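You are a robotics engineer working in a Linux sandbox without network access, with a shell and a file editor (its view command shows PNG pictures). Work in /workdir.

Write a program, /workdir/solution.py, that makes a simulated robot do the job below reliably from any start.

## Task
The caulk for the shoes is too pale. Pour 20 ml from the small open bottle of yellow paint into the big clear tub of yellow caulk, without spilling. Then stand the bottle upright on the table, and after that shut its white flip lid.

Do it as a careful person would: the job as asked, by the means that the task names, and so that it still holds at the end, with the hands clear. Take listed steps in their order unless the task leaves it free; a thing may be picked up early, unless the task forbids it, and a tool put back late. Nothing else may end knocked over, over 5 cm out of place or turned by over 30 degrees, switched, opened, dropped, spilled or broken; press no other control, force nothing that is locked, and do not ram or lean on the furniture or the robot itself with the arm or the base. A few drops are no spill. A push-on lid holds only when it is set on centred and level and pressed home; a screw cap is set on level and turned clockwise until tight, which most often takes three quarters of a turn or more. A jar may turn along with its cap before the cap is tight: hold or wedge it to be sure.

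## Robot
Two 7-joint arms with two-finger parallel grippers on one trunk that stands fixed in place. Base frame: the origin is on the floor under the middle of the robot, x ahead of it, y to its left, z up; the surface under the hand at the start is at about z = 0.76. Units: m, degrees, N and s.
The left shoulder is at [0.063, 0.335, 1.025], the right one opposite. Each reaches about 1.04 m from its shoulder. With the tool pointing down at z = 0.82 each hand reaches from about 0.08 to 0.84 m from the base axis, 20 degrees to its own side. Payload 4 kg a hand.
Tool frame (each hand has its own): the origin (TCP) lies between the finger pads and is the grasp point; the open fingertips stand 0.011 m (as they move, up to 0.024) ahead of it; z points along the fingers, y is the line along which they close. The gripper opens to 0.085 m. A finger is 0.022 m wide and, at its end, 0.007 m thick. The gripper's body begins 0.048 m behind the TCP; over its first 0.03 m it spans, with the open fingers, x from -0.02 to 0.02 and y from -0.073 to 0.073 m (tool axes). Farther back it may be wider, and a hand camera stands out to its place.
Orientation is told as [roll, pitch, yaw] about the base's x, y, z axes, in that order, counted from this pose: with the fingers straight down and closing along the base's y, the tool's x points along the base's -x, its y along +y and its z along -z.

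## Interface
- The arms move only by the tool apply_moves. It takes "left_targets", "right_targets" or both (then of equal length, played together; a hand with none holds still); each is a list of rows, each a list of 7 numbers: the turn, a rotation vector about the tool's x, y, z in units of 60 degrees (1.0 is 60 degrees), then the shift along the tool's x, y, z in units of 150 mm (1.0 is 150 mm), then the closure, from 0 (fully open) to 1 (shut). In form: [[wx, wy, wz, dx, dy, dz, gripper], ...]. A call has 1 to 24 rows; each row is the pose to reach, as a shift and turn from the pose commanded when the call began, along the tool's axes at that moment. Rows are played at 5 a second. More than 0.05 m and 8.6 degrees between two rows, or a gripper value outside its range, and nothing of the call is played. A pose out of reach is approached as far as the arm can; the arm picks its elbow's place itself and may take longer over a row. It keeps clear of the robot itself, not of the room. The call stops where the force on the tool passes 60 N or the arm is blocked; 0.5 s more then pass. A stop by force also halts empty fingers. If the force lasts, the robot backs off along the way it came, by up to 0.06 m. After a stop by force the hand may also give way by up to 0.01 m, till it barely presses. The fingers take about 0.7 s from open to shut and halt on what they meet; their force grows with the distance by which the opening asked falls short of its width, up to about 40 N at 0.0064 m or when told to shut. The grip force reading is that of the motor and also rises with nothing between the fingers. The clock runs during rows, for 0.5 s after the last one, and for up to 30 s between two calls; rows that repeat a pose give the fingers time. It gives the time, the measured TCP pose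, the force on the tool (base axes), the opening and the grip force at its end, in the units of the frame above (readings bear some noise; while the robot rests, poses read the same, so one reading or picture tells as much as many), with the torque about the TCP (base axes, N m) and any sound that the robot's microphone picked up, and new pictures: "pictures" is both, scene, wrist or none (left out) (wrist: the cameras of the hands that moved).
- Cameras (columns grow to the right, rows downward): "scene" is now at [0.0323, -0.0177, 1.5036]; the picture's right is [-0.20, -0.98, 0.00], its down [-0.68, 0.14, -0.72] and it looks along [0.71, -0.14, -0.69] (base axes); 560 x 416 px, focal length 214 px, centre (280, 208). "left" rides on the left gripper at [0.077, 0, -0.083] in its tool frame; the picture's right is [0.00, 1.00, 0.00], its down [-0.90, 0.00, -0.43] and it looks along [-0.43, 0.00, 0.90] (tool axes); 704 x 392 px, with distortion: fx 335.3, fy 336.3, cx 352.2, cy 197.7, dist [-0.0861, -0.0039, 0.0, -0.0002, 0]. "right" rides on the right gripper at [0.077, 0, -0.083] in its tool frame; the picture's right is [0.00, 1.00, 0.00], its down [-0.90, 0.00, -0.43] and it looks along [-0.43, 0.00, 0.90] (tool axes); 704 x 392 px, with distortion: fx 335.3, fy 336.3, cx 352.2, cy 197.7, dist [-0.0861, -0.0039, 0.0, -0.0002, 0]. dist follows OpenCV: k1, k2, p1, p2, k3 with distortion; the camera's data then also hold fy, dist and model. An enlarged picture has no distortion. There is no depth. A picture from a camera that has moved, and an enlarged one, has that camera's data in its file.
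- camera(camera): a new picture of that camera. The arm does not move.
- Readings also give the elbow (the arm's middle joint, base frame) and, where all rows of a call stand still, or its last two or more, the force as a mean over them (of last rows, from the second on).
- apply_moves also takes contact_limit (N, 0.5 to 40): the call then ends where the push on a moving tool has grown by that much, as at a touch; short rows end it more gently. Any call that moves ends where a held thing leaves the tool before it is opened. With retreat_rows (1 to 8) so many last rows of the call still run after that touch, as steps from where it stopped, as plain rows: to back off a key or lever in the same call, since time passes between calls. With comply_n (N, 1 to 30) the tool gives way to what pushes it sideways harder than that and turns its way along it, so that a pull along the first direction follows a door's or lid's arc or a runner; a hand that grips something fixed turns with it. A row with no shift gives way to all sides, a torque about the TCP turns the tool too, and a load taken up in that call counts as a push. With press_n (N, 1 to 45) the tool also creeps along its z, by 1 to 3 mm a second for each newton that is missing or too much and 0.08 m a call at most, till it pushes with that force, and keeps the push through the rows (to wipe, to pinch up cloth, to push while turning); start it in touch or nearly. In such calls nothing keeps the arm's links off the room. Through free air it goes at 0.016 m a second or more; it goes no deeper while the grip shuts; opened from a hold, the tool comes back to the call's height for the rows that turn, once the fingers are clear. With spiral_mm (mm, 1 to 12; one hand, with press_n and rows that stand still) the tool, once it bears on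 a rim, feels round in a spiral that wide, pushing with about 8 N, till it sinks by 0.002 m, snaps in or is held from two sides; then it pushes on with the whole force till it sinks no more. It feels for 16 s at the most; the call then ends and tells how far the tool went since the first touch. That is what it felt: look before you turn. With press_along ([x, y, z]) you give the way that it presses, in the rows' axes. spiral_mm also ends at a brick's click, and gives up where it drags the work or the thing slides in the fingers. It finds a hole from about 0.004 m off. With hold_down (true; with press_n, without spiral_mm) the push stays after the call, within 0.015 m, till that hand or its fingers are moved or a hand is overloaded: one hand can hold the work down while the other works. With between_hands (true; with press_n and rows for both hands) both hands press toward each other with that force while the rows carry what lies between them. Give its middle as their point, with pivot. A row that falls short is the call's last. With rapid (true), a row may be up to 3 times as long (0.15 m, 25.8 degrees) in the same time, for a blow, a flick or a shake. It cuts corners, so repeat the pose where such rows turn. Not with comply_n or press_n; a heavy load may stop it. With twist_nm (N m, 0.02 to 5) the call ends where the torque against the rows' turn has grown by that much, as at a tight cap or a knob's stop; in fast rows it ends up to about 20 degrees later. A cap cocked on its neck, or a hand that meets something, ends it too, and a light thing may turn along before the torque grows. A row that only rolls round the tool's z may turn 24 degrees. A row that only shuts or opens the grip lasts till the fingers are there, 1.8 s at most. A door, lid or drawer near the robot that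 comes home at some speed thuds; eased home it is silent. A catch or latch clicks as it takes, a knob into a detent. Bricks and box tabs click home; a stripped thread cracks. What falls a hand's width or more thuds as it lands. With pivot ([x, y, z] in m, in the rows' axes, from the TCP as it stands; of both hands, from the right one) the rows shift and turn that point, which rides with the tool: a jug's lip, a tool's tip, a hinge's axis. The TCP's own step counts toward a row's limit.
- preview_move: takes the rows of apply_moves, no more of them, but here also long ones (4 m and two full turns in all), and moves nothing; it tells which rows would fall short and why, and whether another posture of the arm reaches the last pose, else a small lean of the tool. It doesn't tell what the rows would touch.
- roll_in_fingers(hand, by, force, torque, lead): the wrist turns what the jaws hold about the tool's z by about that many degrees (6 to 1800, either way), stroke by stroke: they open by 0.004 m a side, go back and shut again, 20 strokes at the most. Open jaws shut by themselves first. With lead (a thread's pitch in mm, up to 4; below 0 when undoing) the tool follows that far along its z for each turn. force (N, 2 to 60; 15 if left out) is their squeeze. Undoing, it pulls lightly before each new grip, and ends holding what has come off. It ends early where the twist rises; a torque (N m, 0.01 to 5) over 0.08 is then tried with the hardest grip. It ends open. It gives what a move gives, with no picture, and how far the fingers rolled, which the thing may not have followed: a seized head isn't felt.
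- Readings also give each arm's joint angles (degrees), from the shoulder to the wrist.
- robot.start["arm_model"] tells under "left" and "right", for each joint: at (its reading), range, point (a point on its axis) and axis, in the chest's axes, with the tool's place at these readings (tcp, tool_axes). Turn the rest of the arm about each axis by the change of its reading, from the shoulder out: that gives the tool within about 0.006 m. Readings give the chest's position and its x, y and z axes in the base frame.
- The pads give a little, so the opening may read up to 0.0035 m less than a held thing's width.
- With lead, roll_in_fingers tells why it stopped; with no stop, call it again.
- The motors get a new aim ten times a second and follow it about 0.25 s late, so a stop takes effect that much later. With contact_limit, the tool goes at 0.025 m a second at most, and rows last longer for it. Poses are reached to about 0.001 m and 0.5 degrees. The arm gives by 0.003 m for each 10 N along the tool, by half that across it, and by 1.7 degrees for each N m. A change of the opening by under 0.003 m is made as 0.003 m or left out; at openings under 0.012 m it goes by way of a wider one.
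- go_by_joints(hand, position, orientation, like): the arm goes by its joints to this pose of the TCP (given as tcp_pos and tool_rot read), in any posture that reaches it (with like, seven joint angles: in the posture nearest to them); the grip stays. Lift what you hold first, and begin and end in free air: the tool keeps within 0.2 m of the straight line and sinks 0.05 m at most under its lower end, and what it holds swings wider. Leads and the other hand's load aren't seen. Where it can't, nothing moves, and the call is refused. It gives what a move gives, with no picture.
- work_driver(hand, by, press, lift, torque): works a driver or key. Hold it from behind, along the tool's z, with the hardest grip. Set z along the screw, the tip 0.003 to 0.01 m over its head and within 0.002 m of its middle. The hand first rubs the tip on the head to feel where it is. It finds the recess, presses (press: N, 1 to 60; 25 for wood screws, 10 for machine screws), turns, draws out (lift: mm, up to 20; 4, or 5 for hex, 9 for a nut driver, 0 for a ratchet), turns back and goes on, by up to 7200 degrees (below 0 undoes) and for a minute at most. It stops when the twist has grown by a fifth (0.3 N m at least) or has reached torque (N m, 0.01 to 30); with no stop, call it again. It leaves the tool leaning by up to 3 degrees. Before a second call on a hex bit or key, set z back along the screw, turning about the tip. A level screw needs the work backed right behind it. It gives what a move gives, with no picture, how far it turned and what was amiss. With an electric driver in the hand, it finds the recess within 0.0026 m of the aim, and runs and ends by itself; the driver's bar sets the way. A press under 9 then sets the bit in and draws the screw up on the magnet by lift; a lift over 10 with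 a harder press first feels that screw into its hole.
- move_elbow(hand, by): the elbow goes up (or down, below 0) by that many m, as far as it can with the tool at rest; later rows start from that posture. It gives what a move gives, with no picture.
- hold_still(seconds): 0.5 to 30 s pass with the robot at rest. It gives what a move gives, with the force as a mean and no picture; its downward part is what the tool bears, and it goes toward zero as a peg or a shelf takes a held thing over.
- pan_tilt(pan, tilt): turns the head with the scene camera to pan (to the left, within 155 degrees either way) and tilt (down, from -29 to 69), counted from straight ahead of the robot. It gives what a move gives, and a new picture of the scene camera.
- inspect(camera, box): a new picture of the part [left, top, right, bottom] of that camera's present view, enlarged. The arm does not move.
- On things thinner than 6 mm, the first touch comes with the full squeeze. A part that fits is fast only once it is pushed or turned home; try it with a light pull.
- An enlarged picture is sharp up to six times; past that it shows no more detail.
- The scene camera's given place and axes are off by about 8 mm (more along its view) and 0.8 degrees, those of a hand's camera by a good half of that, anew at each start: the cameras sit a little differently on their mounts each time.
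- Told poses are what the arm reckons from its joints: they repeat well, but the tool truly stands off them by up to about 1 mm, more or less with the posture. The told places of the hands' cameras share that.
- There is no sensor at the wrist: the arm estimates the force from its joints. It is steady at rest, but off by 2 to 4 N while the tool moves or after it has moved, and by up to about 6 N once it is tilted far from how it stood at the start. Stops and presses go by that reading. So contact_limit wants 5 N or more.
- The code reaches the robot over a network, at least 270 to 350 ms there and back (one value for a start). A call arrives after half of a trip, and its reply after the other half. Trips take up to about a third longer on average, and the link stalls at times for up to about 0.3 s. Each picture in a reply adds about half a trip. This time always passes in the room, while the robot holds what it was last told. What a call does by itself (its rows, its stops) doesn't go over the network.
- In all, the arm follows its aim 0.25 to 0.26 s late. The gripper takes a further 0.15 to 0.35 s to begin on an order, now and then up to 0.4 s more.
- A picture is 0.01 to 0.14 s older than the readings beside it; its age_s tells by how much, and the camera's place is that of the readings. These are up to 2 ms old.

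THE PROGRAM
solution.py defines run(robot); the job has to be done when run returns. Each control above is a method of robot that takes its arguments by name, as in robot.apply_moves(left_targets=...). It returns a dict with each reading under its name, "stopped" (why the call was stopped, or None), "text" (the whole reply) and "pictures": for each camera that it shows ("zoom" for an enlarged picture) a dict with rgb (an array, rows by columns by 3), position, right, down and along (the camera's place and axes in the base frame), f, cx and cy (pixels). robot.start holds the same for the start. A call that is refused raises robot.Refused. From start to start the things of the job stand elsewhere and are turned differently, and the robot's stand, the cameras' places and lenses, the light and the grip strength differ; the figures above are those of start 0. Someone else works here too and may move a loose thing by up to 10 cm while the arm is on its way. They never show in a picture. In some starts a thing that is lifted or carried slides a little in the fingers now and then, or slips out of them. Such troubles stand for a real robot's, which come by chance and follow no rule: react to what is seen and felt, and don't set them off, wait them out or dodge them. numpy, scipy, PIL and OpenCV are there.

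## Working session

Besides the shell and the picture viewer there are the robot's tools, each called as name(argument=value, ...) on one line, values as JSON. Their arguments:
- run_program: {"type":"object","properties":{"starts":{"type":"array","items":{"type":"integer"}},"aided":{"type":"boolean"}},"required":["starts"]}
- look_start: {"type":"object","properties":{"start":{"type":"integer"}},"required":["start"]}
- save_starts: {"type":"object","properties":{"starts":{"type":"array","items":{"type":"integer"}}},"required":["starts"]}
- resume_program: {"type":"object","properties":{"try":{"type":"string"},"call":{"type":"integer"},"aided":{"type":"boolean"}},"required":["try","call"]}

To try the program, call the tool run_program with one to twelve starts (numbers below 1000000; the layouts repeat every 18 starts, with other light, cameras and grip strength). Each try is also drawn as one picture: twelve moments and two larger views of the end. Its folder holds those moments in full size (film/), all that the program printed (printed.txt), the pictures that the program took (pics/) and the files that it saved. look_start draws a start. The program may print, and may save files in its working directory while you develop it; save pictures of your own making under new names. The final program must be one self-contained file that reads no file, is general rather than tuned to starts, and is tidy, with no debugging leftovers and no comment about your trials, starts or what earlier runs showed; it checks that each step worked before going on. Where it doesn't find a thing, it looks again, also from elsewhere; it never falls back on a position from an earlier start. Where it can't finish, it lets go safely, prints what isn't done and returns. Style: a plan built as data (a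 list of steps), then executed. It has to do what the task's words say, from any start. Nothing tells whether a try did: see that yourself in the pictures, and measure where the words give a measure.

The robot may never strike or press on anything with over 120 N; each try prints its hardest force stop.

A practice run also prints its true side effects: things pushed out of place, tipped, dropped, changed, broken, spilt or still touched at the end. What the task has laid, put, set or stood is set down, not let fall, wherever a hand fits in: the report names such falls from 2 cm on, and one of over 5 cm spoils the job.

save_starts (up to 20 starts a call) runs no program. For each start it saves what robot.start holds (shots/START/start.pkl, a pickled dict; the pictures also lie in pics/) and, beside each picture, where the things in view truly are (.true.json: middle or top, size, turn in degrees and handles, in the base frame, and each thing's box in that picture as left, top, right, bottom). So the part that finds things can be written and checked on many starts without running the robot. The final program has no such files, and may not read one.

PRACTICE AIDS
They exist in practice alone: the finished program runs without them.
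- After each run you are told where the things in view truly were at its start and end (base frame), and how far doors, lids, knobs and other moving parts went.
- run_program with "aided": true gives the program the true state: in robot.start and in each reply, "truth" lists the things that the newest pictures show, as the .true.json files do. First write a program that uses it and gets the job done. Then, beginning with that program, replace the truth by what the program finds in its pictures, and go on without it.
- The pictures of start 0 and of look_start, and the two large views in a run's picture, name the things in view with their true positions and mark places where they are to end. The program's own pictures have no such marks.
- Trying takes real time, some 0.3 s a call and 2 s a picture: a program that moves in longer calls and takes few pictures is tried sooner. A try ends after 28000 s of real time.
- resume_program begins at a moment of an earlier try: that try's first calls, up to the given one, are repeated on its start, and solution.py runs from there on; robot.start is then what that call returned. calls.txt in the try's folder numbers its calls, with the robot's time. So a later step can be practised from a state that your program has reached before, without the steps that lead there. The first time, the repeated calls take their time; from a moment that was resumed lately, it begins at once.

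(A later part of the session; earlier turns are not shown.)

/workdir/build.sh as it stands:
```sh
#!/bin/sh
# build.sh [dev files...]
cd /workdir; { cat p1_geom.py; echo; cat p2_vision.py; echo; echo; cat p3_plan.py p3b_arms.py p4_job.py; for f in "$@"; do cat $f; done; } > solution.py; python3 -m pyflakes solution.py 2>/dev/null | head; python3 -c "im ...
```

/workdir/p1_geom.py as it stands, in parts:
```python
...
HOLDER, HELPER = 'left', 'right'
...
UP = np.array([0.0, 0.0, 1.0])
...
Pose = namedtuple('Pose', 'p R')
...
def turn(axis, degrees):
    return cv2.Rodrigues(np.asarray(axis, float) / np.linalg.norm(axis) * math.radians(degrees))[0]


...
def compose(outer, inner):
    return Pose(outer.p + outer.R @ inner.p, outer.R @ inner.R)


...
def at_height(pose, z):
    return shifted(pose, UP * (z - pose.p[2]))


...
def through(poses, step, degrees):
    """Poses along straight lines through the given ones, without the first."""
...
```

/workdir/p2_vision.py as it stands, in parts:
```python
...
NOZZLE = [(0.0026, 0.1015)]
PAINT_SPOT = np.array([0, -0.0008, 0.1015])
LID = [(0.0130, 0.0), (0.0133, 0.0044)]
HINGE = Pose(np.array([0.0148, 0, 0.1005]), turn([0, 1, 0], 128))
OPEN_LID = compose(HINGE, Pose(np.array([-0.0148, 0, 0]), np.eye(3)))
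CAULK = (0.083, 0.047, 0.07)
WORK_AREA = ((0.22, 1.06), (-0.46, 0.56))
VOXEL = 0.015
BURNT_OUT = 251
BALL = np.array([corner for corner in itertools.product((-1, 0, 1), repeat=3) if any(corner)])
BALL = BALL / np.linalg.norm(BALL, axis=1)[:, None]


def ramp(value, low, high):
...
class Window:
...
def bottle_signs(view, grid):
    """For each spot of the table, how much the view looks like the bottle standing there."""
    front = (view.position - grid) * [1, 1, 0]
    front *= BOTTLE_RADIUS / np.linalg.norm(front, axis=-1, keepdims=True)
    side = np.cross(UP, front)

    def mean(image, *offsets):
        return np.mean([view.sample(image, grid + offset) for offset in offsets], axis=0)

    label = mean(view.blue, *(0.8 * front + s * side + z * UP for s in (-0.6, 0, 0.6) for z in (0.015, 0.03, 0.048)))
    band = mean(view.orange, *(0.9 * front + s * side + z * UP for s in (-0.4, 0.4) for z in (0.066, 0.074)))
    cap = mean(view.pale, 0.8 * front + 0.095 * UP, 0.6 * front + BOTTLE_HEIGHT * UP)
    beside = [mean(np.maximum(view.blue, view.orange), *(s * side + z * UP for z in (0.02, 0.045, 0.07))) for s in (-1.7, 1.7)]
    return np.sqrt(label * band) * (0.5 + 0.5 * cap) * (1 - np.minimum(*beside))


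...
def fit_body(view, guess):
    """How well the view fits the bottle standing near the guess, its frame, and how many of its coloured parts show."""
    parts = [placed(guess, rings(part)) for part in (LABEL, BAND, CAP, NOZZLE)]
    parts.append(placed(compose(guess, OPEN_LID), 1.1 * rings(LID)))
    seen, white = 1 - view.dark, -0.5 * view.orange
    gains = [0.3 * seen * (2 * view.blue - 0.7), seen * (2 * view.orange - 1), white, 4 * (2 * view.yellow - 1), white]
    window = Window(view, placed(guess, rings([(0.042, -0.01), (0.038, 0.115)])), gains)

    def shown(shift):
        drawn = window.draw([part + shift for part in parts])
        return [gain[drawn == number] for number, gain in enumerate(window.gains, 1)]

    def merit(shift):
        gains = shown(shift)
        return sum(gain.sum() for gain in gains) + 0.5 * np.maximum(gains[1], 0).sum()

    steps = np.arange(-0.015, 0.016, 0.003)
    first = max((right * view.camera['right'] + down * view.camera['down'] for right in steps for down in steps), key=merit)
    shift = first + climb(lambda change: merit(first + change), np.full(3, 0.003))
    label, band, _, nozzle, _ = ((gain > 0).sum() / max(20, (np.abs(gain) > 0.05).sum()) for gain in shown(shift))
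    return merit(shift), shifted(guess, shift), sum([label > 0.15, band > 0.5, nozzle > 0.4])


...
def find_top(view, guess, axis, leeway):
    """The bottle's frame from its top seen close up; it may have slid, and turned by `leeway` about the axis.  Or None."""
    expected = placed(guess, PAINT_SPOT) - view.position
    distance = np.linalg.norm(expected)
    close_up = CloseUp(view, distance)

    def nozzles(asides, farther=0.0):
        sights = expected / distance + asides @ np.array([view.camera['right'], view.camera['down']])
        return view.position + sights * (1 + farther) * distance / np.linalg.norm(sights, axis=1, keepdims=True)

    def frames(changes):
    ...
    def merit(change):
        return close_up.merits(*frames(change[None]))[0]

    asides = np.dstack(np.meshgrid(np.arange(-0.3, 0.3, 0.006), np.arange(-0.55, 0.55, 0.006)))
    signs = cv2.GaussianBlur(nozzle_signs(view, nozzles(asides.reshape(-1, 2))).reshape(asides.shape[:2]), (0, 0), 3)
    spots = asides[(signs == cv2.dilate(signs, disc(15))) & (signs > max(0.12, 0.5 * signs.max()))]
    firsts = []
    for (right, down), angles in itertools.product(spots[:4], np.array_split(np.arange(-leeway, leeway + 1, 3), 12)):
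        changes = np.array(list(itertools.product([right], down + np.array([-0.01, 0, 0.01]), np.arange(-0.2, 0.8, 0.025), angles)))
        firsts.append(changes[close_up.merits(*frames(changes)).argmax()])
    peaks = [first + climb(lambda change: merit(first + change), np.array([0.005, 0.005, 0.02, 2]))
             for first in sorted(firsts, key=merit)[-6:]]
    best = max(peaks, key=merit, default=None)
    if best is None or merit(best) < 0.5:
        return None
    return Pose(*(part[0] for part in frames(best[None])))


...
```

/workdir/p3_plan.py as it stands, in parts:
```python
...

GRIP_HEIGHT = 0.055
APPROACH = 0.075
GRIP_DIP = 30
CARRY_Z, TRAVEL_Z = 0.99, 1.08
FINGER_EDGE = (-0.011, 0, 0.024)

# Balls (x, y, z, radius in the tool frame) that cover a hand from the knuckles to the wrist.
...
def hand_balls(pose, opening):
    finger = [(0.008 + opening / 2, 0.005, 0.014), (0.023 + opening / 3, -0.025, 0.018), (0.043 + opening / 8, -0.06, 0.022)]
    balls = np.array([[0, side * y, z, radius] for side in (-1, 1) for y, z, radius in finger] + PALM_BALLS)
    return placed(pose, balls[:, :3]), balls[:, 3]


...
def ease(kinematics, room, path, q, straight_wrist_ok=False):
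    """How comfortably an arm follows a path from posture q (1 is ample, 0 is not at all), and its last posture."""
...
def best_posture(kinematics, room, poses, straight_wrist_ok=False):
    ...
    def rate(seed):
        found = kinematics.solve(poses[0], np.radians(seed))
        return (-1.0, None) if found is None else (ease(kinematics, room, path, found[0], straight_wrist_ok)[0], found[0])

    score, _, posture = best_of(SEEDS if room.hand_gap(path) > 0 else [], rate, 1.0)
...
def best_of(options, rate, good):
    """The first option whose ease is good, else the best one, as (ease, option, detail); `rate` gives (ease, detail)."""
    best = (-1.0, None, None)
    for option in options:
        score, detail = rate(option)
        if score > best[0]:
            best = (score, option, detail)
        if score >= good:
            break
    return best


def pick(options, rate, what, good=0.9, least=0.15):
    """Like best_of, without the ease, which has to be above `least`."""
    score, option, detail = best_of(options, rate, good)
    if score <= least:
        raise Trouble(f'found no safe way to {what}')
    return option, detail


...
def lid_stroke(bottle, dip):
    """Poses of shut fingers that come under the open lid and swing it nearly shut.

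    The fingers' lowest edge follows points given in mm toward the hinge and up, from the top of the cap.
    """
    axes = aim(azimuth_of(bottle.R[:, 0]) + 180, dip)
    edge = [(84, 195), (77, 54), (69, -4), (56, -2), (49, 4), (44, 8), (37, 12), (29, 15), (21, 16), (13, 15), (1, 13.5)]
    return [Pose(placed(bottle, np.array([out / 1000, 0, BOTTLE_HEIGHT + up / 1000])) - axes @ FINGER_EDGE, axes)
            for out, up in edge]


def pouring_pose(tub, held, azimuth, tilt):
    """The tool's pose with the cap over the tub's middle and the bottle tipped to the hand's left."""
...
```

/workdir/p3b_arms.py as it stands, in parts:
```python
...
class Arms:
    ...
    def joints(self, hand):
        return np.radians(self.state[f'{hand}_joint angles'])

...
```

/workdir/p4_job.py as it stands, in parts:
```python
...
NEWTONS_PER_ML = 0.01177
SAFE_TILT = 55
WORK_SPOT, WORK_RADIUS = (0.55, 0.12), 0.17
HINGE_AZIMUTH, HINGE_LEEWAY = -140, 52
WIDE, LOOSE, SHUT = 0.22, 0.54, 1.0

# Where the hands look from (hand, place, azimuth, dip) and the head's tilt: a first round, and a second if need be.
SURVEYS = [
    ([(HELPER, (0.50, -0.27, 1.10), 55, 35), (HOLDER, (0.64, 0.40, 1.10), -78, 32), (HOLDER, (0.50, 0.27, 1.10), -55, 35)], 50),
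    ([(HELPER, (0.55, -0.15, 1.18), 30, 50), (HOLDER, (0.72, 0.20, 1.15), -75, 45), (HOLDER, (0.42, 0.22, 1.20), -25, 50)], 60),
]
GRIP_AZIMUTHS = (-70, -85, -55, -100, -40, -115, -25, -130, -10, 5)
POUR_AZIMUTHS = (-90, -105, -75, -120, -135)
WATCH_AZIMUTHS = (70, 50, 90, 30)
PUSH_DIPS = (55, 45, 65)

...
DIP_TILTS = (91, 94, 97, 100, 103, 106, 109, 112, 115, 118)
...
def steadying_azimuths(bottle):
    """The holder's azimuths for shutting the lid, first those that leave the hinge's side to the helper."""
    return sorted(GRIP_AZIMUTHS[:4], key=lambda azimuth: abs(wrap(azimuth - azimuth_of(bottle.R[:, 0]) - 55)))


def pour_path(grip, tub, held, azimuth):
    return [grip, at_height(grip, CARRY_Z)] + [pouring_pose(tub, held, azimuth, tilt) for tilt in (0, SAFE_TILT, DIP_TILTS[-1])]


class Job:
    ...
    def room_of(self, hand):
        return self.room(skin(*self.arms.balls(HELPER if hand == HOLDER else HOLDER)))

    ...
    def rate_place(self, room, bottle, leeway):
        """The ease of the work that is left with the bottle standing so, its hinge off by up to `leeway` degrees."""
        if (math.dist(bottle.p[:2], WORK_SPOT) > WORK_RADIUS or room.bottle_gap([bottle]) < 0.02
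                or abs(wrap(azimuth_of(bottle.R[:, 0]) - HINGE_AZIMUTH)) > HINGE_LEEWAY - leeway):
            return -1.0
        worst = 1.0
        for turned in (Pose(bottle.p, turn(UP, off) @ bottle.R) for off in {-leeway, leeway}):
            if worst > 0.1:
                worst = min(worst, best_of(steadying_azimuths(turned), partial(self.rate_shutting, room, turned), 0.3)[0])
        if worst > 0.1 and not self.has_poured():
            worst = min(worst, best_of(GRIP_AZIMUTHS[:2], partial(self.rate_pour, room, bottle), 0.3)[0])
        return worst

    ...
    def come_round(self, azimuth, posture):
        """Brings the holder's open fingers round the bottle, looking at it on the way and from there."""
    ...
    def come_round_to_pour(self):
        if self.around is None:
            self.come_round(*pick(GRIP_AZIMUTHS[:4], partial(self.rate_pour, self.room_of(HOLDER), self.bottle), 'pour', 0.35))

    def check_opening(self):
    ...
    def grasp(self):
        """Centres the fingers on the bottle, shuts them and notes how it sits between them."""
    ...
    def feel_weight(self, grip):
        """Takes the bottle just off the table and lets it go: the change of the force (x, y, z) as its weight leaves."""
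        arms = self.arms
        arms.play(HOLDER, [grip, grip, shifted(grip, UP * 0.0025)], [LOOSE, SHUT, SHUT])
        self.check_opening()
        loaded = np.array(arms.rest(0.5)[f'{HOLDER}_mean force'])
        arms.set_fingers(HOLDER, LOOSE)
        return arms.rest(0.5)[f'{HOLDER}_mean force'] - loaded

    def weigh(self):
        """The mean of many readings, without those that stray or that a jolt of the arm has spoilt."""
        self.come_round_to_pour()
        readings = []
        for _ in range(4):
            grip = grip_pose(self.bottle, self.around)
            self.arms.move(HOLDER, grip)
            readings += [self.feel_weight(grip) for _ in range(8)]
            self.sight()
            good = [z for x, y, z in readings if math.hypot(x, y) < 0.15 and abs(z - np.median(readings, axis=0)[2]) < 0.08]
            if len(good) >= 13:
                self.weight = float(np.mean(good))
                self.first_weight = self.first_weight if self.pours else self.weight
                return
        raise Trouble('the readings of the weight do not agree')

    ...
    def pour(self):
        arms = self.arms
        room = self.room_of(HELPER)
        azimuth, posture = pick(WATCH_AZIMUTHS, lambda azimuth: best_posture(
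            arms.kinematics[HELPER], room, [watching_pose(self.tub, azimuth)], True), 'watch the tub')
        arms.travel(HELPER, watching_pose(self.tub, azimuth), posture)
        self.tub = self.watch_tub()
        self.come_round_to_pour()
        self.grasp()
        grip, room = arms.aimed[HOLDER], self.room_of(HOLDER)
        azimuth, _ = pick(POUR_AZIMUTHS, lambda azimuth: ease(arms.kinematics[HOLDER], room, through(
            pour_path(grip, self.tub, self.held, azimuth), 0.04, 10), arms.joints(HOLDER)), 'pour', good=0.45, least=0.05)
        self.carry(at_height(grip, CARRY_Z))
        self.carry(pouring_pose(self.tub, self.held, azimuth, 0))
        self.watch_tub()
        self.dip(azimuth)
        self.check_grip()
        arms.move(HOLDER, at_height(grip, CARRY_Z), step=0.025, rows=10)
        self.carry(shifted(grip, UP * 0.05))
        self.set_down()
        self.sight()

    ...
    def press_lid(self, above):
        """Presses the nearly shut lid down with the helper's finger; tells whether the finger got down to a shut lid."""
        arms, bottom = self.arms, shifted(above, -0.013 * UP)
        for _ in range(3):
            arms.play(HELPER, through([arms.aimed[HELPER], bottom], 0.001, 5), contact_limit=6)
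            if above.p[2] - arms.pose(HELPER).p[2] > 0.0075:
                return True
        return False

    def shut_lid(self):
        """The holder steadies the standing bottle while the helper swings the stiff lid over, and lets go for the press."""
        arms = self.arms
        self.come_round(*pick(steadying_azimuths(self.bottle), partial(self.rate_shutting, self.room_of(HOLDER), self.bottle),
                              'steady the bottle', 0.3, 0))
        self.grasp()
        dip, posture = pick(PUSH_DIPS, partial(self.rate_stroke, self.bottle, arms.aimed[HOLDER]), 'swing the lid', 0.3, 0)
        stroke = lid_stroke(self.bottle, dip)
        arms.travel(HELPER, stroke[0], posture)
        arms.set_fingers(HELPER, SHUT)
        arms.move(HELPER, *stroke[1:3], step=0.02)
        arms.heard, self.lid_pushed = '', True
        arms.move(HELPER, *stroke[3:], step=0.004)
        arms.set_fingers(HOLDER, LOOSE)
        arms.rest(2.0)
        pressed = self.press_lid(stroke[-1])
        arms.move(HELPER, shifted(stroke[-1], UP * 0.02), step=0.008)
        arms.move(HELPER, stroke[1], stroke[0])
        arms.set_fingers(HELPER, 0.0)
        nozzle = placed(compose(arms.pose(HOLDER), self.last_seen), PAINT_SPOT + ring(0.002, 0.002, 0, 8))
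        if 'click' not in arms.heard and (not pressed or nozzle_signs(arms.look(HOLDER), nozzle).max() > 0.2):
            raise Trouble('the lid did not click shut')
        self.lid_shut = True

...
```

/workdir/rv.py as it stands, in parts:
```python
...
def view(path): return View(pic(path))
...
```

```bash
cd /workdir && mkdir -p bak_031 && cp p1_geom.py p2_vision.py p3_plan.py p3b_arms.py p4_job.py bak_031/ && python3 - <<'E'
def sub(fn, pairs):
    s=open(fn).read()
    for a,b in pairs:
        assert s.count(a)==1,(fn,a,s.count(a))
        s=s.replace(a,b)
    open(fn,'w').write(s)

sub('p2_vision.py',[
("""PAINT_SPOT = np.array([0, -0.0008, 0.1015])
LID = [(0.0130, 0.0), (0.0133, 0.0044)]
HINGE = Pose(np.array([0.0148, 0, 0.1005]), turn([0, 1, 0], 128))
OPEN_LID = compose(HINGE, Pose(np.array([-0.0148, 0, 0]), np.eye(3)))
CAULK = (0.083, 0.047, 0.07)
WORK_AREA = ((0.22, 1.06), (-0.46, 0.56))
VOXEL = 0.015
BURNT_OUT = 251
BALL =""",
"""PAINT_SPOT = np.array([0, -0.0008, 0.1015])

# The lid as rings in its own frame, and that frame in the bottle's while the lid hangs open.
LID = [(0.0130, 0.0), (0.0133, 0.0044)]
HINGE = Pose(np.array([0.0148, 0, 0.1005]), turn([0, 1, 0], 128))
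OPEN_LID = compose(HINGE, Pose(np.array([-0.0148, 0, 0]), np.eye(3)))

CAULK = (0.083, 0.047, 0.07)                    # half axes and height of the caulk's surface
WORK_AREA = ((0.22, 1.06), (-0.46, 0.56))       # the ranges of x and y that are searched
VOXEL = 0.015
BURNT_OUT = 251
BALL ="""),
("""    beside = [mean(np.maximum(view.blue, view.orange), *(s * side + z * UP for z in (0.02, 0.045, 0.07))) for s in (-1.7, 1.7)]
""","""    coloured = np.maximum(view.blue, view.orange)
    beside = [mean(coloured, *(s * side + z * UP for z in (0.02, 0.045, 0.07))) for s in (-1.7, 1.7)]
"""),
("""    first = max((right * view.camera['right'] + down * view.camera['down'] for right in steps for down in steps), key=merit)
""","""    shifts = [right * view.camera['right'] + down * view.camera['down'] for right in steps for down in steps]
    first = max(shifts, key=merit)
"""),
('''    """The bottle's frame from its top seen close up; it may have slid, and turned by `leeway` about the axis.  Or None."""
''','''    """The bottle's frame from its top seen close up, or None; it may have slid, and turned by `leeway` about `axis`."""
'''),
("""        changes = np.array(list(itertools.product([right], down + np.array([-0.01, 0, 0.01]), np.arange(-0.2, 0.8, 0.025), angles)))
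""","""        downs, depths = down + np.array([-0.01, 0, 0.01]), np.arange(-0.2, 0.8, 0.025)
        changes = np.array(list(itertools.product([right], downs, depths, angles)))
"""),
])
sub('p3_plan.py',[
("""GRIP_HEIGHT = 0.055
APPROACH = 0.075
GRIP_DIP = 30
CARRY_Z, TRAVEL_Z = 0.99, 1.08
FINGER_EDGE = (-0.011, 0, 0.024)
""","""GRIP_HEIGHT, GRIP_DIP, APPROACH = 0.055, 30, 0.075
CARRY_Z, TRAVEL_Z = 0.99, 1.08
FINGER_EDGE = (-0.011, 0, 0.024)    # the lower edge of the shut fingertips, in the tool frame
"""),
("""    finger = [(0.008 + opening / 2, 0.005, 0.014), (0.023 + opening / 3, -0.025, 0.018), (0.043 + opening / 8, -0.06, 0.022)]
""","""    finger = [(0.008 + opening / 2, 0.005, 0.014), (0.023 + opening / 3, -0.025, 0.018),
              (0.043 + opening / 8, -0.06, 0.022)]
"""),
("""        return (-1.0, None) if found is None else (ease(kinematics, room, path, found[0], straight_wrist_ok)[0], found[0])
""","""        if found is None:
            return -1.0, None
        return ease(kinematics, room, path, found[0], straight_wrist_ok)[0], found[0]
"""),
('''    """The first option whose ease is good, else the best one, as (ease, option, detail); `rate` gives (ease, detail)."""
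''','''    """The first option of good ease, else the best one, as (ease, option, detail); `rate` gives (ease, detail)."""
'''),
("""    edge = [(84, 195), (77, 54), (69, -4), (56, -2), (49, 4), (44, 8), (37, 12), (29, 15), (21, 16), (13, 15), (1, 13.5)]
""","""    edge = [(84, 195), (77, 54), (69, -4),
            (56, -2), (49, 4), (44, 8), (37, 12), (29, 15), (21, 16), (13, 15), (1, 13.5)]
"""),
])
sub('p4_job.py',[
("""SAFE_TILT = 55
WORK_SPOT, WORK_RADIUS = (0.55, 0.12), 0.17
HINGE_AZIMUTH, HINGE_LEEWAY = -140, 52
WIDE, LOOSE, SHUT = 0.22, 0.54, 1.0
""","""SAFE_TILT = 55                                  # no paint runs out up to this tilt
WORK_SPOT, WORK_RADIUS = (0.55, 0.12), 0.17     # where both arms reach the bottle with ease
HINGE_AZIMUTH, HINGE_LEEWAY = -140, 52          # where the hinge has to point for the helper to get under the lid
WIDE, LOOSE, SHUT = 0.22, 0.54, 1.0             # closures round the bottle
"""),
("""    ([(HELPER, (0.50, -0.27, 1.10), 55, 35), (HOLDER, (0.64, 0.40, 1.10), -78, 32), (HOLDER, (0.50, 0.27, 1.10), -55, 35)], 50),
    ([(HELPER, (0.55, -0.15, 1.18), 30, 50), (HOLDER, (0.72, 0.20, 1.15), -75, 45), (HOLDER, (0.42, 0.22, 1.20), -25, 50)], 60),
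""","""    ([(HELPER, (0.50, -0.27, 1.10), 55, 35),
      (HOLDER, (0.64, 0.40, 1.10), -78, 32),
      (HOLDER, (0.50, 0.27, 1.10), -55, 35)], 50),
    ([(HELPER, (0.55, -0.15, 1.18), 30, 50),
      (HOLDER, (0.72, 0.20, 1.15), -75, 45),
      (HOLDER, (0.42, 0.22, 1.20), -25, 50)], 60),
"""),
("""    return [grip, at_height(grip, CARRY_Z)] + [pouring_pose(tub, held, azimuth, tilt) for tilt in (0, SAFE_TILT, DIP_TILTS[-1])]
""","""    tipping = [pouring_pose(tub, held, azimuth, tilt) for tilt in (0, SAFE_TILT, DIP_TILTS[-1])]
    return [grip, at_height(grip, CARRY_Z), *tipping]
"""),
("""                worst = min(worst, best_of(steadying_azimuths(turned), partial(self.rate_shutting, room, turned), 0.3)[0])
""","""                rate = partial(self.rate_shutting, room, turned)
                worst = min(worst, best_of(steadying_azimuths(turned), rate, 0.3)[0])
"""),
("""            self.come_round(*pick(GRIP_AZIMUTHS[:4], partial(self.rate_pour, self.room_of(HOLDER), self.bottle), 'pour', 0.35))
""","""            rate = partial(self.rate_pour, self.room_of(HOLDER), self.bottle)
            self.come_round(*pick(GRIP_AZIMUTHS[:4], rate, 'pour', good=0.35))
"""),
('''        """Takes the bottle just off the table and lets it go: the change of the force (x, y, z) as its weight leaves."""
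''','''        """Takes the bottle just off the table and lets go: the change of the force (x, y, z) as its weight leaves."""
'''),
("""            good = [z for x, y, z in readings if math.hypot(x, y) < 0.15 and abs(z - np.median(readings, axis=0)[2]) < 0.08]
""","""            usual = np.median(readings, axis=0)[2]
            good = [z for x, y, z in readings if math.hypot(x, y) < 0.15 and abs(z - usual) < 0.08]
"""),
("""        azimuth, _ = pick(POUR_AZIMUTHS, lambda azimuth: ease(arms.kinematics[HOLDER], room, through(
            pour_path(grip, self.tub, self.held, azimuth), 0.04, 10), arms.joints(HOLDER)), 'pour', good=0.45, least=0.05)
""","""
        def rate(azimuth):
            path = through(pour_path(grip, self.tub, self.held, azimuth), 0.04, 10)
            return ease(arms.kinematics[HOLDER], room, path, arms.joints(HOLDER))

        azimuth, _ = pick(POUR_AZIMUTHS, rate, 'pour', good=0.45, least=0.05)
"""),
('''        """Presses the nearly shut lid down with the helper's finger; tells whether the finger got down to a shut lid."""
''','''        """Presses the nearly shut lid down with the helper's finger; tells whether it got as low as a shut lid."""
'''),
('''        """The holder steadies the standing bottle while the helper swings the stiff lid over, and lets go for the press."""
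''','''        """The holder steadies the standing bottle while the helper swings the lid over, and lets go for the press."""
'''),
("""        self.come_round(*pick(steadying_azimuths(self.bottle), partial(self.rate_shutting, self.room_of(HOLDER), self.bottle),
                              'steady the bottle', 0.3, 0))
        self.grasp()
        dip, posture = pick(PUSH_DIPS, partial(self.rate_stroke, self.bottle, arms.aimed[HOLDER]), 'swing the lid', 0.3, 0)
""","""        rate = partial(self.rate_shutting, self.room_of(HOLDER), self.bottle)
        self.come_round(*pick(steadying_azimuths(self.bottle), rate, 'steady the bottle', good=0.3, least=0))
        self.grasp()
        rate = partial(self.rate_stroke, self.bottle, arms.aimed[HOLDER])
        dip, posture = pick(PUSH_DIPS, rate, 'swing the lid', good=0.3, least=0)
"""),
])
E
./build.sh && awk 'length>120 {print FILENAME": "FNR": "length": "$0}' solution.py; grep -n -i -E "trial|start [0-9]|earlier run|debug|open\(|pickle|truth" solution.py; python3 -c "import solution"
```

```text
(no output)
```

run_program(starts=[90,91,92,93,94,95,96,97,98,99,100,101], aided=false)

```text
start 90: the program ran to its end; ended at 606 s after 350 calls; force stops 0; side effects: none; picture: runs/032_start90/film.png
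truly, at the start (base frame, m): paint bottle middle [0.724, 0.074, 0.811], turned 16.0 degrees; ice cream tub middle [0.473, -0.16, 0.828], turned 104.0 degrees; craft table top [0.76, -0.025, 0.76], turned -90.0 degrees; flip lid middle [0.717, 0.099, 0.872], turned to 128.0 degrees (shut 0.0, open 150.0)
truly, at the end (base frame, m): paint bottle middle [0.536, 0.077, 0.811], turned 132.0 degrees; ice cream tub middle [0.473, -0.16, 0.828], turned 104.0 degrees; craft table top [0.76, -0.025, 0.76], turned -90.0 degrees; flip lid middle [0.536, 0.077, 0.865], turned to -0.0 degrees (shut 0.0, open 150.0); gun trigger middle [0.693, 0.315, 0.779], turned to -0.0 degrees (shut 0.0, open 42.0); caulking gun middle [0.751, 0.285, 0.782], turned -43.0 degrees; plunger rod middle [0.712, 0.373, 0.789], slid to 0.1072 (shut 0.0, open 0.2); release tab middle [0.693, 0.389, 0.789], turned to -0.0 degrees (shut 0.0, open 10.0); half-used caulk cartridge middle [0.834, 0.255, 0.788], turned -44.0 degrees; plastic spatula middle [0.67, -0.233, 0.764], turned 27.0 degrees
truly, parts that move: flip lid turns from 0 (shut) to 150 (open) degrees: 128 at the start, -0 to 128.9 on the way, -0 at the end; shoe strap turns from -58 (shut) to 70 (open) degrees: -58 at the start, -58 to -58 on the way, -58 at the end; release tab turns from 0 (shut) to 10 (open) degrees: -0 at the start, -0 to -0 on the way, -0 at the end; plunger rod slides from 0 (shut) to 200 (open) mm: 107.2 at the start, 107.2 to 107.2 on the way, 107.2 at the end; gun trigger turns from 0 (shut) to 42 (open) degrees: -0 at the start, -0 to -0 on the way, -0 at the end
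Poured 19.2 ml, by weight.
The bottle stands upright with its lid shut.

start 91: the program ran to its end; ended at 451 s after 257 calls; force stops 0; side effects: none; picture: runs/032_start91/film.png
truly, at the start (base frame, m): paint bottle middle [0.788, -0.046, 0.811], turned 114.0 degrees; ice cream tub middle [0.461, -0.156, 0.828], turned 22.0 degrees; craft table top [0.76, -0.075, 0.76], turned -90.0 degrees; flip lid middle [0.765, -0.057, 0.872], turned to 128.0 degrees (shut 0.0, open 150.0); gun trigger middle [0.693, 0.265, 0.779], turned to -0.0 degrees (shut 0.0, open 42.0)
truly, at the end (base frame, m): paint bottle middle [0.544, 0.091, 0.811], turned 132.0 degrees; ice cream tub middle [0.461, -0.156, 0.828], turned 22.0 degrees; craft table top [0.76, -0.075, 0.76], turned -90.0 degrees; flip lid middle [0.544, 0.091, 0.865], turned to -0.0 degrees (shut 0.0, open 150.0); gun trigger middle [0.693, 0.265, 0.779], turned to -0.0 degrees (shut 0.0, open 42.0); caulking gun middle [0.751, 0.235, 0.782], turned -43.0 degrees; release tab middle [0.693, 0.339, 0.789], turned to -0.0 degrees (shut 0.0, open 10.0); plunger rod middle [0.712, 0.323, 0.789], slid to 0.1072 (shut 0.0, open 0.2); half-used caulk cartridge middle [0.834, 0.205, 0.788], turned -43.0 degrees
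truly, parts that move: flip lid turns from 0 (shut) to 150 (open) degrees: 128 at the start, -0 to 128.6 on the way, -0 at the end; gun trigger turns from 0 (shut) to 42 (open) degrees: -0 at the start, -0 to -0 on the way, -0 at the end; shoe strap turns from -58 (shut) to 70 (open) degrees: -58 at the start, -58 to -58 on the way, -58 at the end; release tab turns from 0 (shut) to 10 (open) degrees: -0 at the start, -0 to -0 on the way, -0 at the end; plunger rod slides from 0 (shut) to 200 (open) mm: 107.2 at the start, 107.2 to 107.2 on the way, 107.2 at the end
Poured 19.8 ml, by weight.
The bottle stands upright with its lid shut.

start 92: the program ran to its end; ended at 540 s after 363 calls; force stops 0; side effects: none; picture: runs/032_start92/film.png
truly, at the start (base frame, m): paint bottle middle [0.813, -0.089, 0.811], turned 132.0 degrees; ice cream tub middle [0.454, -0.108, 0.828], turned -139.0 degrees; craft table top [0.71, -0.075, 0.76], turned -90.0 degrees; flip lid middle [0.794, -0.107, 0.872], turned to 128.0 degrees (shut 0.0, open 150.0); plastic spatula middle [0.62, -0.283, 0.764], turned 27.0 degrees
truly, at the end (base frame, m): paint bottle middle [0.54, 0.087, 0.811], turned 133.0 degrees; ice cream tub middle [0.454, -0.108, 0.828], turned -139.0 degrees; craft table top [0.71, -0.075, 0.76], turned -90.0 degrees; flip lid middle [0.54, 0.087, 0.865], turned to -0.0 degrees (shut 0.0, open 150.0); gun trigger middle [0.643, 0.265, 0.779], turned to -0.0 degrees (shut 0.0, open 42.0); caulking gun middle [0.701, 0.235, 0.782], turned -43.0 degrees; plunger rod middle [0.662, 0.323, 0.789], slid to 0.1072 (shut 0.0, open 0.2); release tab middle [0.643, 0.339, 0.789], turned to -0.0 degrees (shut 0.0, open 10.0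); half-used caulk cartridge middle [0.784, 0.205, 0.788], turned -44.0 degrees
truly, parts that move: flip lid turns from 0 (shut) to 150 (open) degrees: 128 at the start, -0 to 128.8 on the way, -0 at the end; shoe strap turns from -58 (shut) to 70 (open) degrees: -58 at the start, -58 to -58 on the way, -58 at the end; release tab turns from 0 (shut) to 10 (open) degrees: -0 at the start, -0 to -0 on the way, -0 at the end; plunger rod slides from 0 (shut) to 200 (open) mm: 107.2 at the start, 107.2 to 107.2 on the way, 107.2 at the end; gun trigger turns from 0 (shut) to 42 (open) degrees: -0 at the start, -0 to -0 on the way, -0 at the end; shoe strap turns from -58 (shut) to 70 (open) degrees: -58 at the start, -58 to -58 on the way, -58 at the end; shoe strap turns from -58 (shut) to 70 (open) degrees: -58 at the start, -58 to -58 on the way, -58 at the end
Poured 19.8 ml, by weight.
The bottle stands upright with its lid shut.

start 93: the program ran to its end; ended at 694 s after 506 calls; force stops 0; side effects: none; picture: runs/032_start93/film.png
truly, at the start (base frame, m): paint bottle middle [0.744, 0.016, 0.811], turned 69.0 degrees; ice cream tub middle [0.575, -0.001, 0.828], turned 172.0 degrees; craft table top [0.71, -0.025, 0.76], turned -90.0 degrees; flip lid middle [0.72, 0.025, 0.872], turned to 128.0 degrees (shut 0.0, open 150.0)
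truly, at the end (base frame, m): paint bottle middle [0.505, 0.146, 0.811], turned 132.0 degrees; ice cream tub middle [0.575, -0.001, 0.828], turned 172.0 degrees; craft table top [0.71, -0.025, 0.76], turned -90.0 degrees; flip lid middle [0.505, 0.146, 0.865], turned to -0.0 degrees (shut 0.0, open 150.0); gun trigger middle [0.643, 0.315, 0.779], turned to -0.0 degrees (shut 0.0, open 42.0); caulking gun middle [0.701, 0.285, 0.782], turned -43.0 degrees; release tab middle [0.643, 0.389, 0.789], turned to -0.0 degrees (shut 0.0, open 10.0); plunger rod middle [0.662, 0.373, 0.789], slid to 0.1072 (shut 0.0, open 0.2); half-used caulk cartridge middle [0.784, 0.255, 0.788], turned -44.0 degrees
truly, parts that move: flip lid turns from 0 (shut) to 150 (open) degrees: 128 at the start, -0 to 128 on the way, -0 at the end; shoe strap turns from -58 (shut) to 70 (open) degrees: -58 at the start, -58 to -58 on the way, -58 at the end; release tab turns from 0 (shut) to 10 (open) degrees: -0 at the start, -0 to -0 on the way, -0 at the end; plunger rod slides from 0 (shut) to 200 (open) mm: 107.2 at the start, 107.2 to 107.2 on the way, 107.2 at the end; gun trigger turns from 0 (shut) to 42 (open) degrees: -0 at the start, -0 to -0 on the way, -0 at the end
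Could not bring the bottle to a clear spot yet: the bottle slid in the fingers.
Poured 18.3 ml, by weight.
The bottle stands upright with its lid shut.

start 94: the program ran to its end; ended at 464 s after 278 calls; force stops 0; side effects: none; picture: runs/032_start94/film.png
truly, at the start (base frame, m): paint bottle middle [0.761, -0.04, 0.811], turned 155.0 degrees; ice cream tub middle [0.559, -0.031, 0.828], turned -144.0 degrees; craft table top [0.71, -0.025, 0.76], turned -90.0 degrees; flip lid middle [0.75, -0.064, 0.872], turned to 128.0 degrees (shut 0.0, open 150.0); plastic spatula middle [0.62, -0.233, 0.764], turned 27.0 degrees
truly, at the end (base frame, m): paint bottle middle [0.541, 0.128, 0.811], turned 132.0 degrees; ice cream tub middle [0.559, -0.031, 0.828], turned -144.0 degrees; craft table top [0.71, -0.025, 0.76], turned -90.0 degrees; flip lid middle [0.542, 0.128, 0.865], turned to -0.0 degrees (shut 0.0, open 150.0); gun trigger middle [0.643, 0.315, 0.779], turned to -0.0 degrees (shut 0.0, open 42.0); caulking gun middle [0.701, 0.285, 0.782], turned -43.0 degrees; plunger rod middle [0.662, 0.373, 0.789], slid to 0.1072 (shut 0.0, open 0.2); release tab middle [0.643, 0.389, 0.789], turned to -0.0 degrees (shut 0.0, open 10.0); half-used caulk cartridge middle [0.784, 0.255, 0.788], turned -44.0 degrees
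truly, parts that move: flip lid turns from 0 (shut) to 150 (open) degrees: 128 at the start, -0 to 128.7 on the way, -0 at the end; shoe strap turns from -58 (shut) to 70 (open) degrees: -58 at the start, -58 to -58 on the way, -58 at the end; release tab turns from 0 (shut) to 10 (open) degrees: -0 at the start, -0 to -0 on the way, -0 at the end; plunger rod slides from 0 (shut) to 200 (open) mm: 107.2 at the start, 107.2 to 107.2 on the way, 107.2 at the end; gun trigger turns from 0 (shut) to 42 (open) degrees: -0 at the start, -0 to -0 on the way, -0 at the end; shoe strap turns from -58 (shut) to 70 (open) degrees: -58 at the start, -58 to -58 on the way, -58 at the end; shoe strap turns from -58 (shut) to 70 (open) degrees: -58 at the start, -58 to -58 on the way, -58 at the end
Poured 18.5 ml, by weight.
The bottle stands upright with its lid shut.

start 95: the program ran to its end; ended at 527 s after 323 calls; force stops 0; side effects: none; picture: runs/032_start95/film.png
truly, at the start (base frame, m): paint bottle middle [0.64, 0.039, 0.811], turned 84.0 degrees; ice cream tub middle [0.49, -0.019, 0.828], turned -154.0 degrees; craft table top [0.71, -0.025, 0.76], turned -90.0 degrees; flip lid middle [0.614, 0.042, 0.872], turned to 128.0 degrees (shut 0.0, open 150.0); plastic spatula middle [0.62, -0.233, 0.764], turned 27.0 degrees; gun trigger middle [0.643, 0.315, 0.779], turned to -0.0 degrees (shut 0.0, open 42.0); shoe strap middle [0.795, -0.196, 0.892], turned to -58.0 degrees (shut -58.0, open 70.0); caulking gun middle [0.701, 0.285, 0.782], turned -43.0 degrees; release tab middle [0.643, 0.389, 0.789], turned to -0.0 degrees (shut 0.0, open 10.0); plunger rod middle [0.662, 0.373, 0.789], slid to 0.1072 (shut 0.0, open 0.2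)
truly, at the end (base frame, m): paint bottle middle [0.54, 0.165, 0.811], turned 133.0 degrees; ice cream tub middle [0.49, -0.019, 0.828], turned -154.0 degrees; craft table top [0.71, -0.025, 0.76], turned -90.0 degrees; flip lid middle [0.54, 0.166, 0.865], turned to -0.0 degrees (shut 0.0, open 150.0); gun trigger middle [0.643, 0.315, 0.779], turned to -0.0 degrees (shut 0.0, open 42.0); caulking gun middle [0.701, 0.285, 0.782], turned -43.0 degrees; plunger rod middle [0.662, 0.373, 0.789], slid to 0.1072 (shut 0.0, open 0.2); release tab middle [0.643, 0.389, 0.789], turned to -0.0 degrees (shut 0.0, open 10.0); half-used caulk cartridge middle [0.784, 0.255, 0.788], turned -44.0 degrees
truly, parts that move: flip lid turns from 0 (shut) to 150 (open) degrees: 128 at the start, -0 to 128.5 on the way, -0 at the end; gun trigger turns from 0 (shut) to 42 (open) degrees: -0 at the start, -0 to -0 on the way, -0 at the end; shoe strap turns from -58 (shut) to 70 (open) degrees: -58 at the start, -58 to -58 on the way, -58 at the end; release tab turns from 0 (shut) to 10 (open) degrees: -0 at the start, -0 to -0 on the way, -0 at the end; plunger rod slides from 0 (shut) to 200 (open) mm: 107.2 at the start, 107.2 to 107.2 on the way, 107.2 at the end
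Poured 20.7 ml, by weight.
The bottle stands upright with its lid shut.

start 96: the program ran to its end; ended at 500 s after 294 calls; force stops 0; side effects: none; picture: runs/032_start96/film.png
truly, at the start (base frame, m): paint bottle middle [0.663, 0.087, 0.811], turned 170.0 degrees; ice cream tub middle [0.353, 0.021, 0.828], turned -12.0 degrees; craft table top [0.71, -0.025, 0.76], turned -90.0 degrees; flip lid middle [0.659, 0.061, 0.872], turned to 128.0 degrees (shut 0.0, open 150.0)
truly, at the end (base frame, m): paint bottle middle [0.687, 0.073, 0.811], turned 176.0 degrees; ice cream tub middle [0.353, 0.021, 0.828], turned -12.0 degrees; craft table top [0.71, -0.025, 0.76], turned -90.0 degrees; flip lid middle [0.687, 0.074, 0.865], turned to -0.0 degrees (shut 0.0, open 150.0); shoe strap middle [0.795, -0.196, 0.892], turned to -58.0 degrees (shut -58.0, open 70.0); half-used caulk cartridge middle [0.784, 0.255, 0.788], turned -44.0 degrees; caulked platform shoe middle [0.791, -0.187, 0.866], turned -66.0 degrees; caulking gun middle [0.701, 0.285, 0.782], turned -43.0 degrees; gun trigger middle [0.643, 0.315, 0.779], turned to -0.0 degrees (shut 0.0, open 42.0); plunger rod middle [0.662, 0.373, 0.789], slid to 0.1072 (shut 0.0, open 0.2); clear square lid middle [0.86, 0.08, 0.763], turned -68.0 degrees; plastic spoon middle [0.883, 0.125, 0.766], turned -20.0 degrees; release tab middle [0.643, 0.389, 0.789], turned to -0.0 degrees (shut 0.0, open 10.0); jar cap middle [0.967, -0.002, 0.825], turned -88.0 degrees; plastic spatula middle [0.62, -0.233, 0.764], turned 27.0 degrees; square bead jar middle [0.967, -0.002, 0.794], turned -88.0 degrees
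truly, parts that move: flip lid turns from 0 (shut) to 150 (open) degrees: 128 at the start, -0 to 128.8 on the way, -0 at the end; shoe strap turns from -58 (shut) to 70 (open) degrees: -58 at the start, -58 to -58 on the way, -58 at the end; release tab turns from 0 (shut) to 10 (open) degrees: -0 at the start, -0 to -0 on the way, -0 at the end; plunger rod slides from 0 (shut) to 200 (open) mm: 107.2 at the start, 107.2 to 107.2 on the way, 107.2 at the end; gun trigger turns from 0 (shut) to 42 (open) degrees: -0 at the start, -0 to -0 on the way, -0 at the end
Poured 19.1 ml, by weight.
The bottle stands upright with its lid shut.

start 97: the program ran to its end; ended at 472 s after 286 calls; force stops 0; side effects: none; picture: runs/032_start97/film.png
truly, at the start (base frame, m): paint bottle middle [0.54, -0.005, 0.811], turned -177.0 degrees; ice cream tub middle [0.345, 0.027, 0.828], turned -3.0 degrees; craft table top [0.66, -0.075, 0.76], turned -90.0 degrees; flip lid middle [0.542, -0.031, 0.872], turned to 128.0 degrees (shut 0.0, open 150.0); plastic spatula middle [0.57, -0.283, 0.764], turned 27.0 degrees; shoe strap middle [0.745, -0.246, 0.892], turned to -58.0 degrees (shut -58.0, open 70.0); gun trigger middle [0.593, 0.265, 0.779], turned to -0.0 degrees (shut 0.0, open 42.0); caulking gun middle [0.651, 0.235, 0.782], turned -43.0 degrees; release tab middle [0.593, 0.339, 0.789], turned to -0.0 degrees (shut 0.0, open 10.0); plunger rod middle [0.612, 0.323, 0.789], slid to 0.1072 (shut 0.0, open 0.2); caulked platform shoe middle [0.741, -0.237, 0.866], turned -66.0 degrees
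truly, at the end (base frame, m): paint bottle middle [0.541, 0.089, 0.811], turned 177.0 degrees; ice cream tub middle [0.345, 0.027, 0.828], turned -3.0 degrees; craft table top [0.66, -0.075, 0.76], turned -90.0 degrees; flip lid middle [0.541, 0.089, 0.865], turned to -0.0 degrees (shut 0.0, open 150.0); gun trigger middle [0.593, 0.265, 0.779], turned to -0.0 degrees (shut 0.0, open 42.0); caulking gun middle [0.651, 0.235, 0.782], turned -43.0 degrees; plunger rod middle [0.612, 0.323, 0.789], slid to 0.1072 (shut 0.0, open 0.2); release tab middle [0.593, 0.339, 0.789], turned to -0.0 degrees (shut 0.0, open 10.0); half-used caulk cartridge middle [0.734, 0.205, 0.788], turned -43.0 degrees; caulked platform shoe middle [0.741, -0.237, 0.866], turned -66.0 degrees; clear square lid middle [0.81, 0.03, 0.763], turned -68.0 degrees; plastic spatula middle [0.57, -0.283, 0.764], turned 27.0 degrees; plastic spoon middle [0.833, 0.075, 0.766], turned -19.0 degrees
truly, parts that move: flip lid turns from 0 (shut) to 150 (open) degrees: 128 at the start, -0 to 128.7 on the way, -0 at the end; shoe strap turns from -58 (shut) to 70 (open) degrees: -58 at the start, -58 to -58 on the way, -58 at the end; gun trigger turns from 0 (shut) to 42 (open) degrees: -0 at the start, -0 to -0 on the way, -0 at the end; release tab turns from 0 (shut) to 10 (open) degrees: -0 at the start, -0 to -0 on the way, -0 at the end; plunger rod slides from 0 (shut) to 200 (open) mm: 107.2 at the start, 107.2 to 107.2 on the way, 107.2 at the end
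Poured 19.7 ml, by weight.
The bottle stands upright with its lid shut.

start 98: the program ran to its end; ended at 514 s after 317 calls; force stops 0; side effects: none; picture: runs/032_start98/film.png
truly, at the start (base frame, m): paint bottle middle [0.729, -0.025, 0.811], turned -125.0 degrees; ice cream tub middle [0.56, -0.055, 0.828], turned 104.0 degrees; craft table top [0.71, -0.025, 0.76], turned -90.0 degrees; flip lid middle [0.75, -0.04, 0.872], turned to 128.0 degrees (shut 0.0, open 150.0); plastic spatula middle [0.62, -0.233, 0.764], turned 27.0 degrees; shoe strap middle [0.795, -0.196, 0.892], turned to -58.0 degrees (shut -58.0, open 70.0)
truly, at the end (base frame, m): paint bottle middle [0.635, 0.128, 0.811], turned 177.0 degrees; ice cream tub middle [0.56, -0.055, 0.828], turned 104.0 degrees; craft table top [0.71, -0.025, 0.76], turned -90.0 degrees; flip lid middle [0.635, 0.128, 0.865], turned to -0.0 degrees (shut 0.0, open 150.0); caulking gun middle [0.701, 0.285, 0.782], turned -43.0 degrees; gun trigger middle [0.643, 0.315, 0.779], turned to -0.0 degrees (shut 0.0, open 42.0); half-used caulk cartridge middle [0.784, 0.255, 0.788], turned -44.0 degrees; plunger rod middle [0.662, 0.373, 0.789], slid to 0.1072 (shut 0.0, open 0.2); release tab middle [0.643, 0.389, 0.789], turned to -0.0 degrees (shut 0.0, open 10.0); caulked platform shoe middle [0.791, -0.187, 0.866], turned -66.0 degrees; clear square lid middle [0.86, 0.08, 0.763], turned -68.0 degrees; plastic spoon middle [0.883, 0.125, 0.766], turned -20.0 degrees; jar cap middle [0.967, -0.002, 0.825], turned -88.0 degrees; plastic spatula middle [0.62, -0.233, 0.764], turned 27.0 degrees; foil dish middle [0.87, 0.408, 0.773], turned -90.0 degrees; stirring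 stick middle [0.881, 0.411, 0.776], turned 14.0 degrees
truly, parts that move: flip lid turns from 0 (shut) to 150 (open) degrees: 128 at the start, -0 to 128.7 on the way, -0 at the end; shoe strap turns from -58 (shut) to 70 (open) degrees: -58 at the start, -58 to -58 on the way, -58 at the end; release tab turns from 0 (shut) to 10 (open) degrees: -0 at the start, -0 to -0 on the way, -0 at the end; plunger rod slides from 0 (shut) to 200 (open) mm: 107.2 at the start, 107.2 to 107.2 on the way, 107.2 at the end; gun trigger turns from 0 (shut) to 42 (open) degrees: -0 at the start, -0 to -0 on the way, -0 at the end; shoe strap turns from -58 (shut) to 70 (open) degrees: -58 at the start, -58 to -58 on the way, -58 at the end; shoe strap turns from -58 (shut) to 70 (open) degrees: -58 at the start, -58 to -58 on the way, -58 at the end
Poured 20.1 ml, by weight.
The bottle stands upright with its lid shut.

start 99: the program ran to its end; ended at 588 s after 362 calls; force stops 0; side effects: none; picture: runs/032_start99/film.png
truly, at the start (base frame, m): paint bottle middle [0.627, -0.084, 0.811], turned -6.0 degrees; ice cream tub middle [0.361, -0.121, 0.828], turned 126.0 degrees; craft table top [0.71, -0.125, 0.76], turned -90.0 degrees; flip lid middle [0.63, -0.058, 0.872], turned to 128.0 degrees (shut 0.0, open 150.0)
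truly, at the end (base frame, m): paint bottle middle [0.55, 0.09, 0.811], turned 178.0 degrees; ice cream tub middle [0.361, -0.121, 0.828], turned 126.0 degrees; craft table top [0.71, -0.125, 0.76], turned -90.0 degrees; flip lid middle [0.55, 0.091, 0.865], turned to -0.0 degrees (shut 0.0, open 150.0); gun trigger middle [0.643, 0.215, 0.779], turned to -0.0 degrees (shut 0.0, open 42.0); caulking gun middle [0.701, 0.185, 0.782], turned -43.0 degrees; release tab middle [0.643, 0.289, 0.789], turned to -0.0 degrees (shut 0.0, open 10.0); plunger rod middle [0.662, 0.273, 0.789], slid to 0.1072 (shut 0.0, open 0.2); half-used caulk cartridge middle [0.784, 0.155, 0.788], turned -44.0 degrees; clear square lid middle [0.86, -0.02, 0.763], turned -68.0 degrees
truly, parts that move: flip lid turns from 0 (shut) to 150 (open) degrees: 128 at the start, -0 to 128.7 on the way, -0 at the end; shoe strap turns from -58 (shut) to 70 (open) degrees: -58 at the start, -58 to -58 on the way, -58 at the end; release tab turns from 0 (shut) to 10 (open) degrees: -0 at the start, -0 to -0 on the way, -0 at the end; plunger rod slides from 0 (shut) to 200 (open) mm: 107.2 at the start, 107.2 to 107.2 on the way, 107.2 at the end; gun trigger turns from 0 (shut) to 42 (open) degrees: -0 at the start, -0 to -0 on the way, -0 at the end
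Could not bring the bottle to a clear spot yet: the bottle slid down to the table.
Poured 20.0 ml, by weight.
The bottle stands upright with its lid shut.

start 100: the program ran to its end; ended at 576 s after 331 calls; force stops 0; side effects: none; picture: runs/032_start100/film.png
truly, at the start (base frame, m): paint bottle middle [0.767, -0.042, 0.811], turned 55.0 degrees; ice cream tub middle [0.322, -0.081, 0.828], turned 46.0 degrees; craft table top [0.66, -0.025, 0.76], turned -90.0 degrees; flip lid middle [0.746, -0.027, 0.872], turned to 128.0 degrees (shut 0.0, open 150.0); gun trigger middle [0.593, 0.315, 0.779], turned to -0.0 degrees (shut 0.0, open 42.0); caulking gun middle [0.651, 0.285, 0.782], turned -43.0 degrees; plastic spatula middle [0.57, -0.233, 0.764], turned 27.0 degrees
truly, at the end (base frame, m): paint bottle middle [0.551, 0.078, 0.811], turned 132.0 degrees; ice cream tub middle [0.322, -0.081, 0.828], turned 46.0 degrees; craft table top [0.66, -0.025, 0.76], turned -90.0 degrees; flip lid middle [0.551, 0.079, 0.865], turned to -0.0 degrees (shut 0.0, open 150.0); gun trigger middle [0.593, 0.315, 0.779], turned to -0.0 degrees (shut 0.0, open 42.0); caulking gun middle [0.651, 0.285, 0.782], turned -43.0 degrees; half-used caulk cartridge middle [0.734, 0.255, 0.788], turned -43.0 degrees; plunger rod middle [0.612, 0.373, 0.789], slid to 0.1072 (shut 0.0, open 0.2); release tab middle [0.593, 0.389, 0.789], turned to -0.0 degrees (shut 0.0, open 10.0); shoe strap middle [0.745, -0.196, 0.892], turned to -58.0 degrees (shut -58.0, open 70.0); plastic spatula middle [0.57, -0.233, 0.764], turned 27.0 degrees; caulked platform shoe middle [0.741, -0.187, 0.866], turned -66.0 degrees; clear square lid middle [0.81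, 0.08, 0.763], turned -68.0 degrees; plastic spoon middle [0.833, 0.125, 0.766], turned -19.0 degrees
truly, parts that move: flip lid turns from 0 (shut) to 150 (open) degrees: 128 at the start, -0 to 128.7 on the way, -0 at the end; gun trigger turns from 0 (shut) to 42 (open) degrees: -0 at the start, -0 to -0 on the way, -0 at the end; shoe strap turns from -58 (shut) to 70 (open) degrees: -58 at the start, -58 to -58 on the way, -58 at the end; plunger rod slides from 0 (shut) to 200 (open) mm: 107.2 at the start, 107.2 to 107.2 on the way, 107.2 at the end; release tab turns from 0 (shut) to 10 (open) degrees: -0 at the start, -0 to -0 on the way, -0 at the end; shoe strap turns from -58 (shut) to 70 (open) degrees: -58 at the start, -58 to -58 on the way, -58 at the end; shoe strap turns from -58 (shut) to 70 (open) degrees: -58 at the start, -58 to -58 on the way, -58 at the end
Poured 19.4 ml, by weight.
The bottle stands upright with its lid shut.

start 101: the program ran to its end; ended at 504 s after 367 calls; force stops 0; side effects: none; picture: runs/032_start101/film.png
truly, at the start (base frame, m): paint bottle middle [0.763, 0.01, 0.811], turned 39.0 degrees; ice cream tub middle [0.449, -0.146, 0.828], turned -180.0 degrees; craft table top [0.76, -0.075, 0.76], turned -90.0 degrees; flip lid middle [0.747, 0.03, 0.872], turned to 128.0 degrees (shut 0.0, open 150.0)
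truly, at the end (base frame, m): paint bottle middle [0.561, 0.096, 0.811], turned 132.0 degrees; ice cream tub middle [0.449, -0.146, 0.828], turned -180.0 degrees; craft table top [0.76, -0.075, 0.76], turned -90.0 degrees; flip lid middle [0.561, 0.096, 0.865], turned to -0.0 degrees (shut 0.0, open 150.0); gun trigger middle [0.693, 0.265, 0.779], turned to -0.0 degrees (shut 0.0, open 42.0); caulking gun middle [0.751, 0.235, 0.782], turned -43.0 degrees; release tab middle [0.693, 0.339, 0.789], turned to -0.0 degrees (shut 0.0, open 10.0); plunger rod middle [0.712, 0.323, 0.789], slid to 0.1072 (shut 0.0, open 0.2); half-used caulk cartridge middle [0.834, 0.205, 0.788], turned -44.0 degrees
truly, parts that move: flip lid turns from 0 (shut) to 150 (open) degrees: 128 at the start, -0 to 128.5 on the way, -0 at the end; shoe strap turns from -58 (shut) to 70 (open) degrees: -58 at the start, -58 to -58 on the way, -58 at the end; release tab turns from 0 (shut) to 10 (open) degrees: -0 at the start, -0 to -0 on the way, -0 at the end; plunger rod slides from 0 (shut) to 200 (open) mm: 107.2 at the start, 107.2 to 107.2 on the way, 107.2 at the end; gun trigger turns from 0 (shut) to 42 (open) degrees: -0 at the start, -0 to -0 on the way, -0 at the end
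Poured 18.9 ml, by weight.
The bottle stands upright with its lid shut.
```

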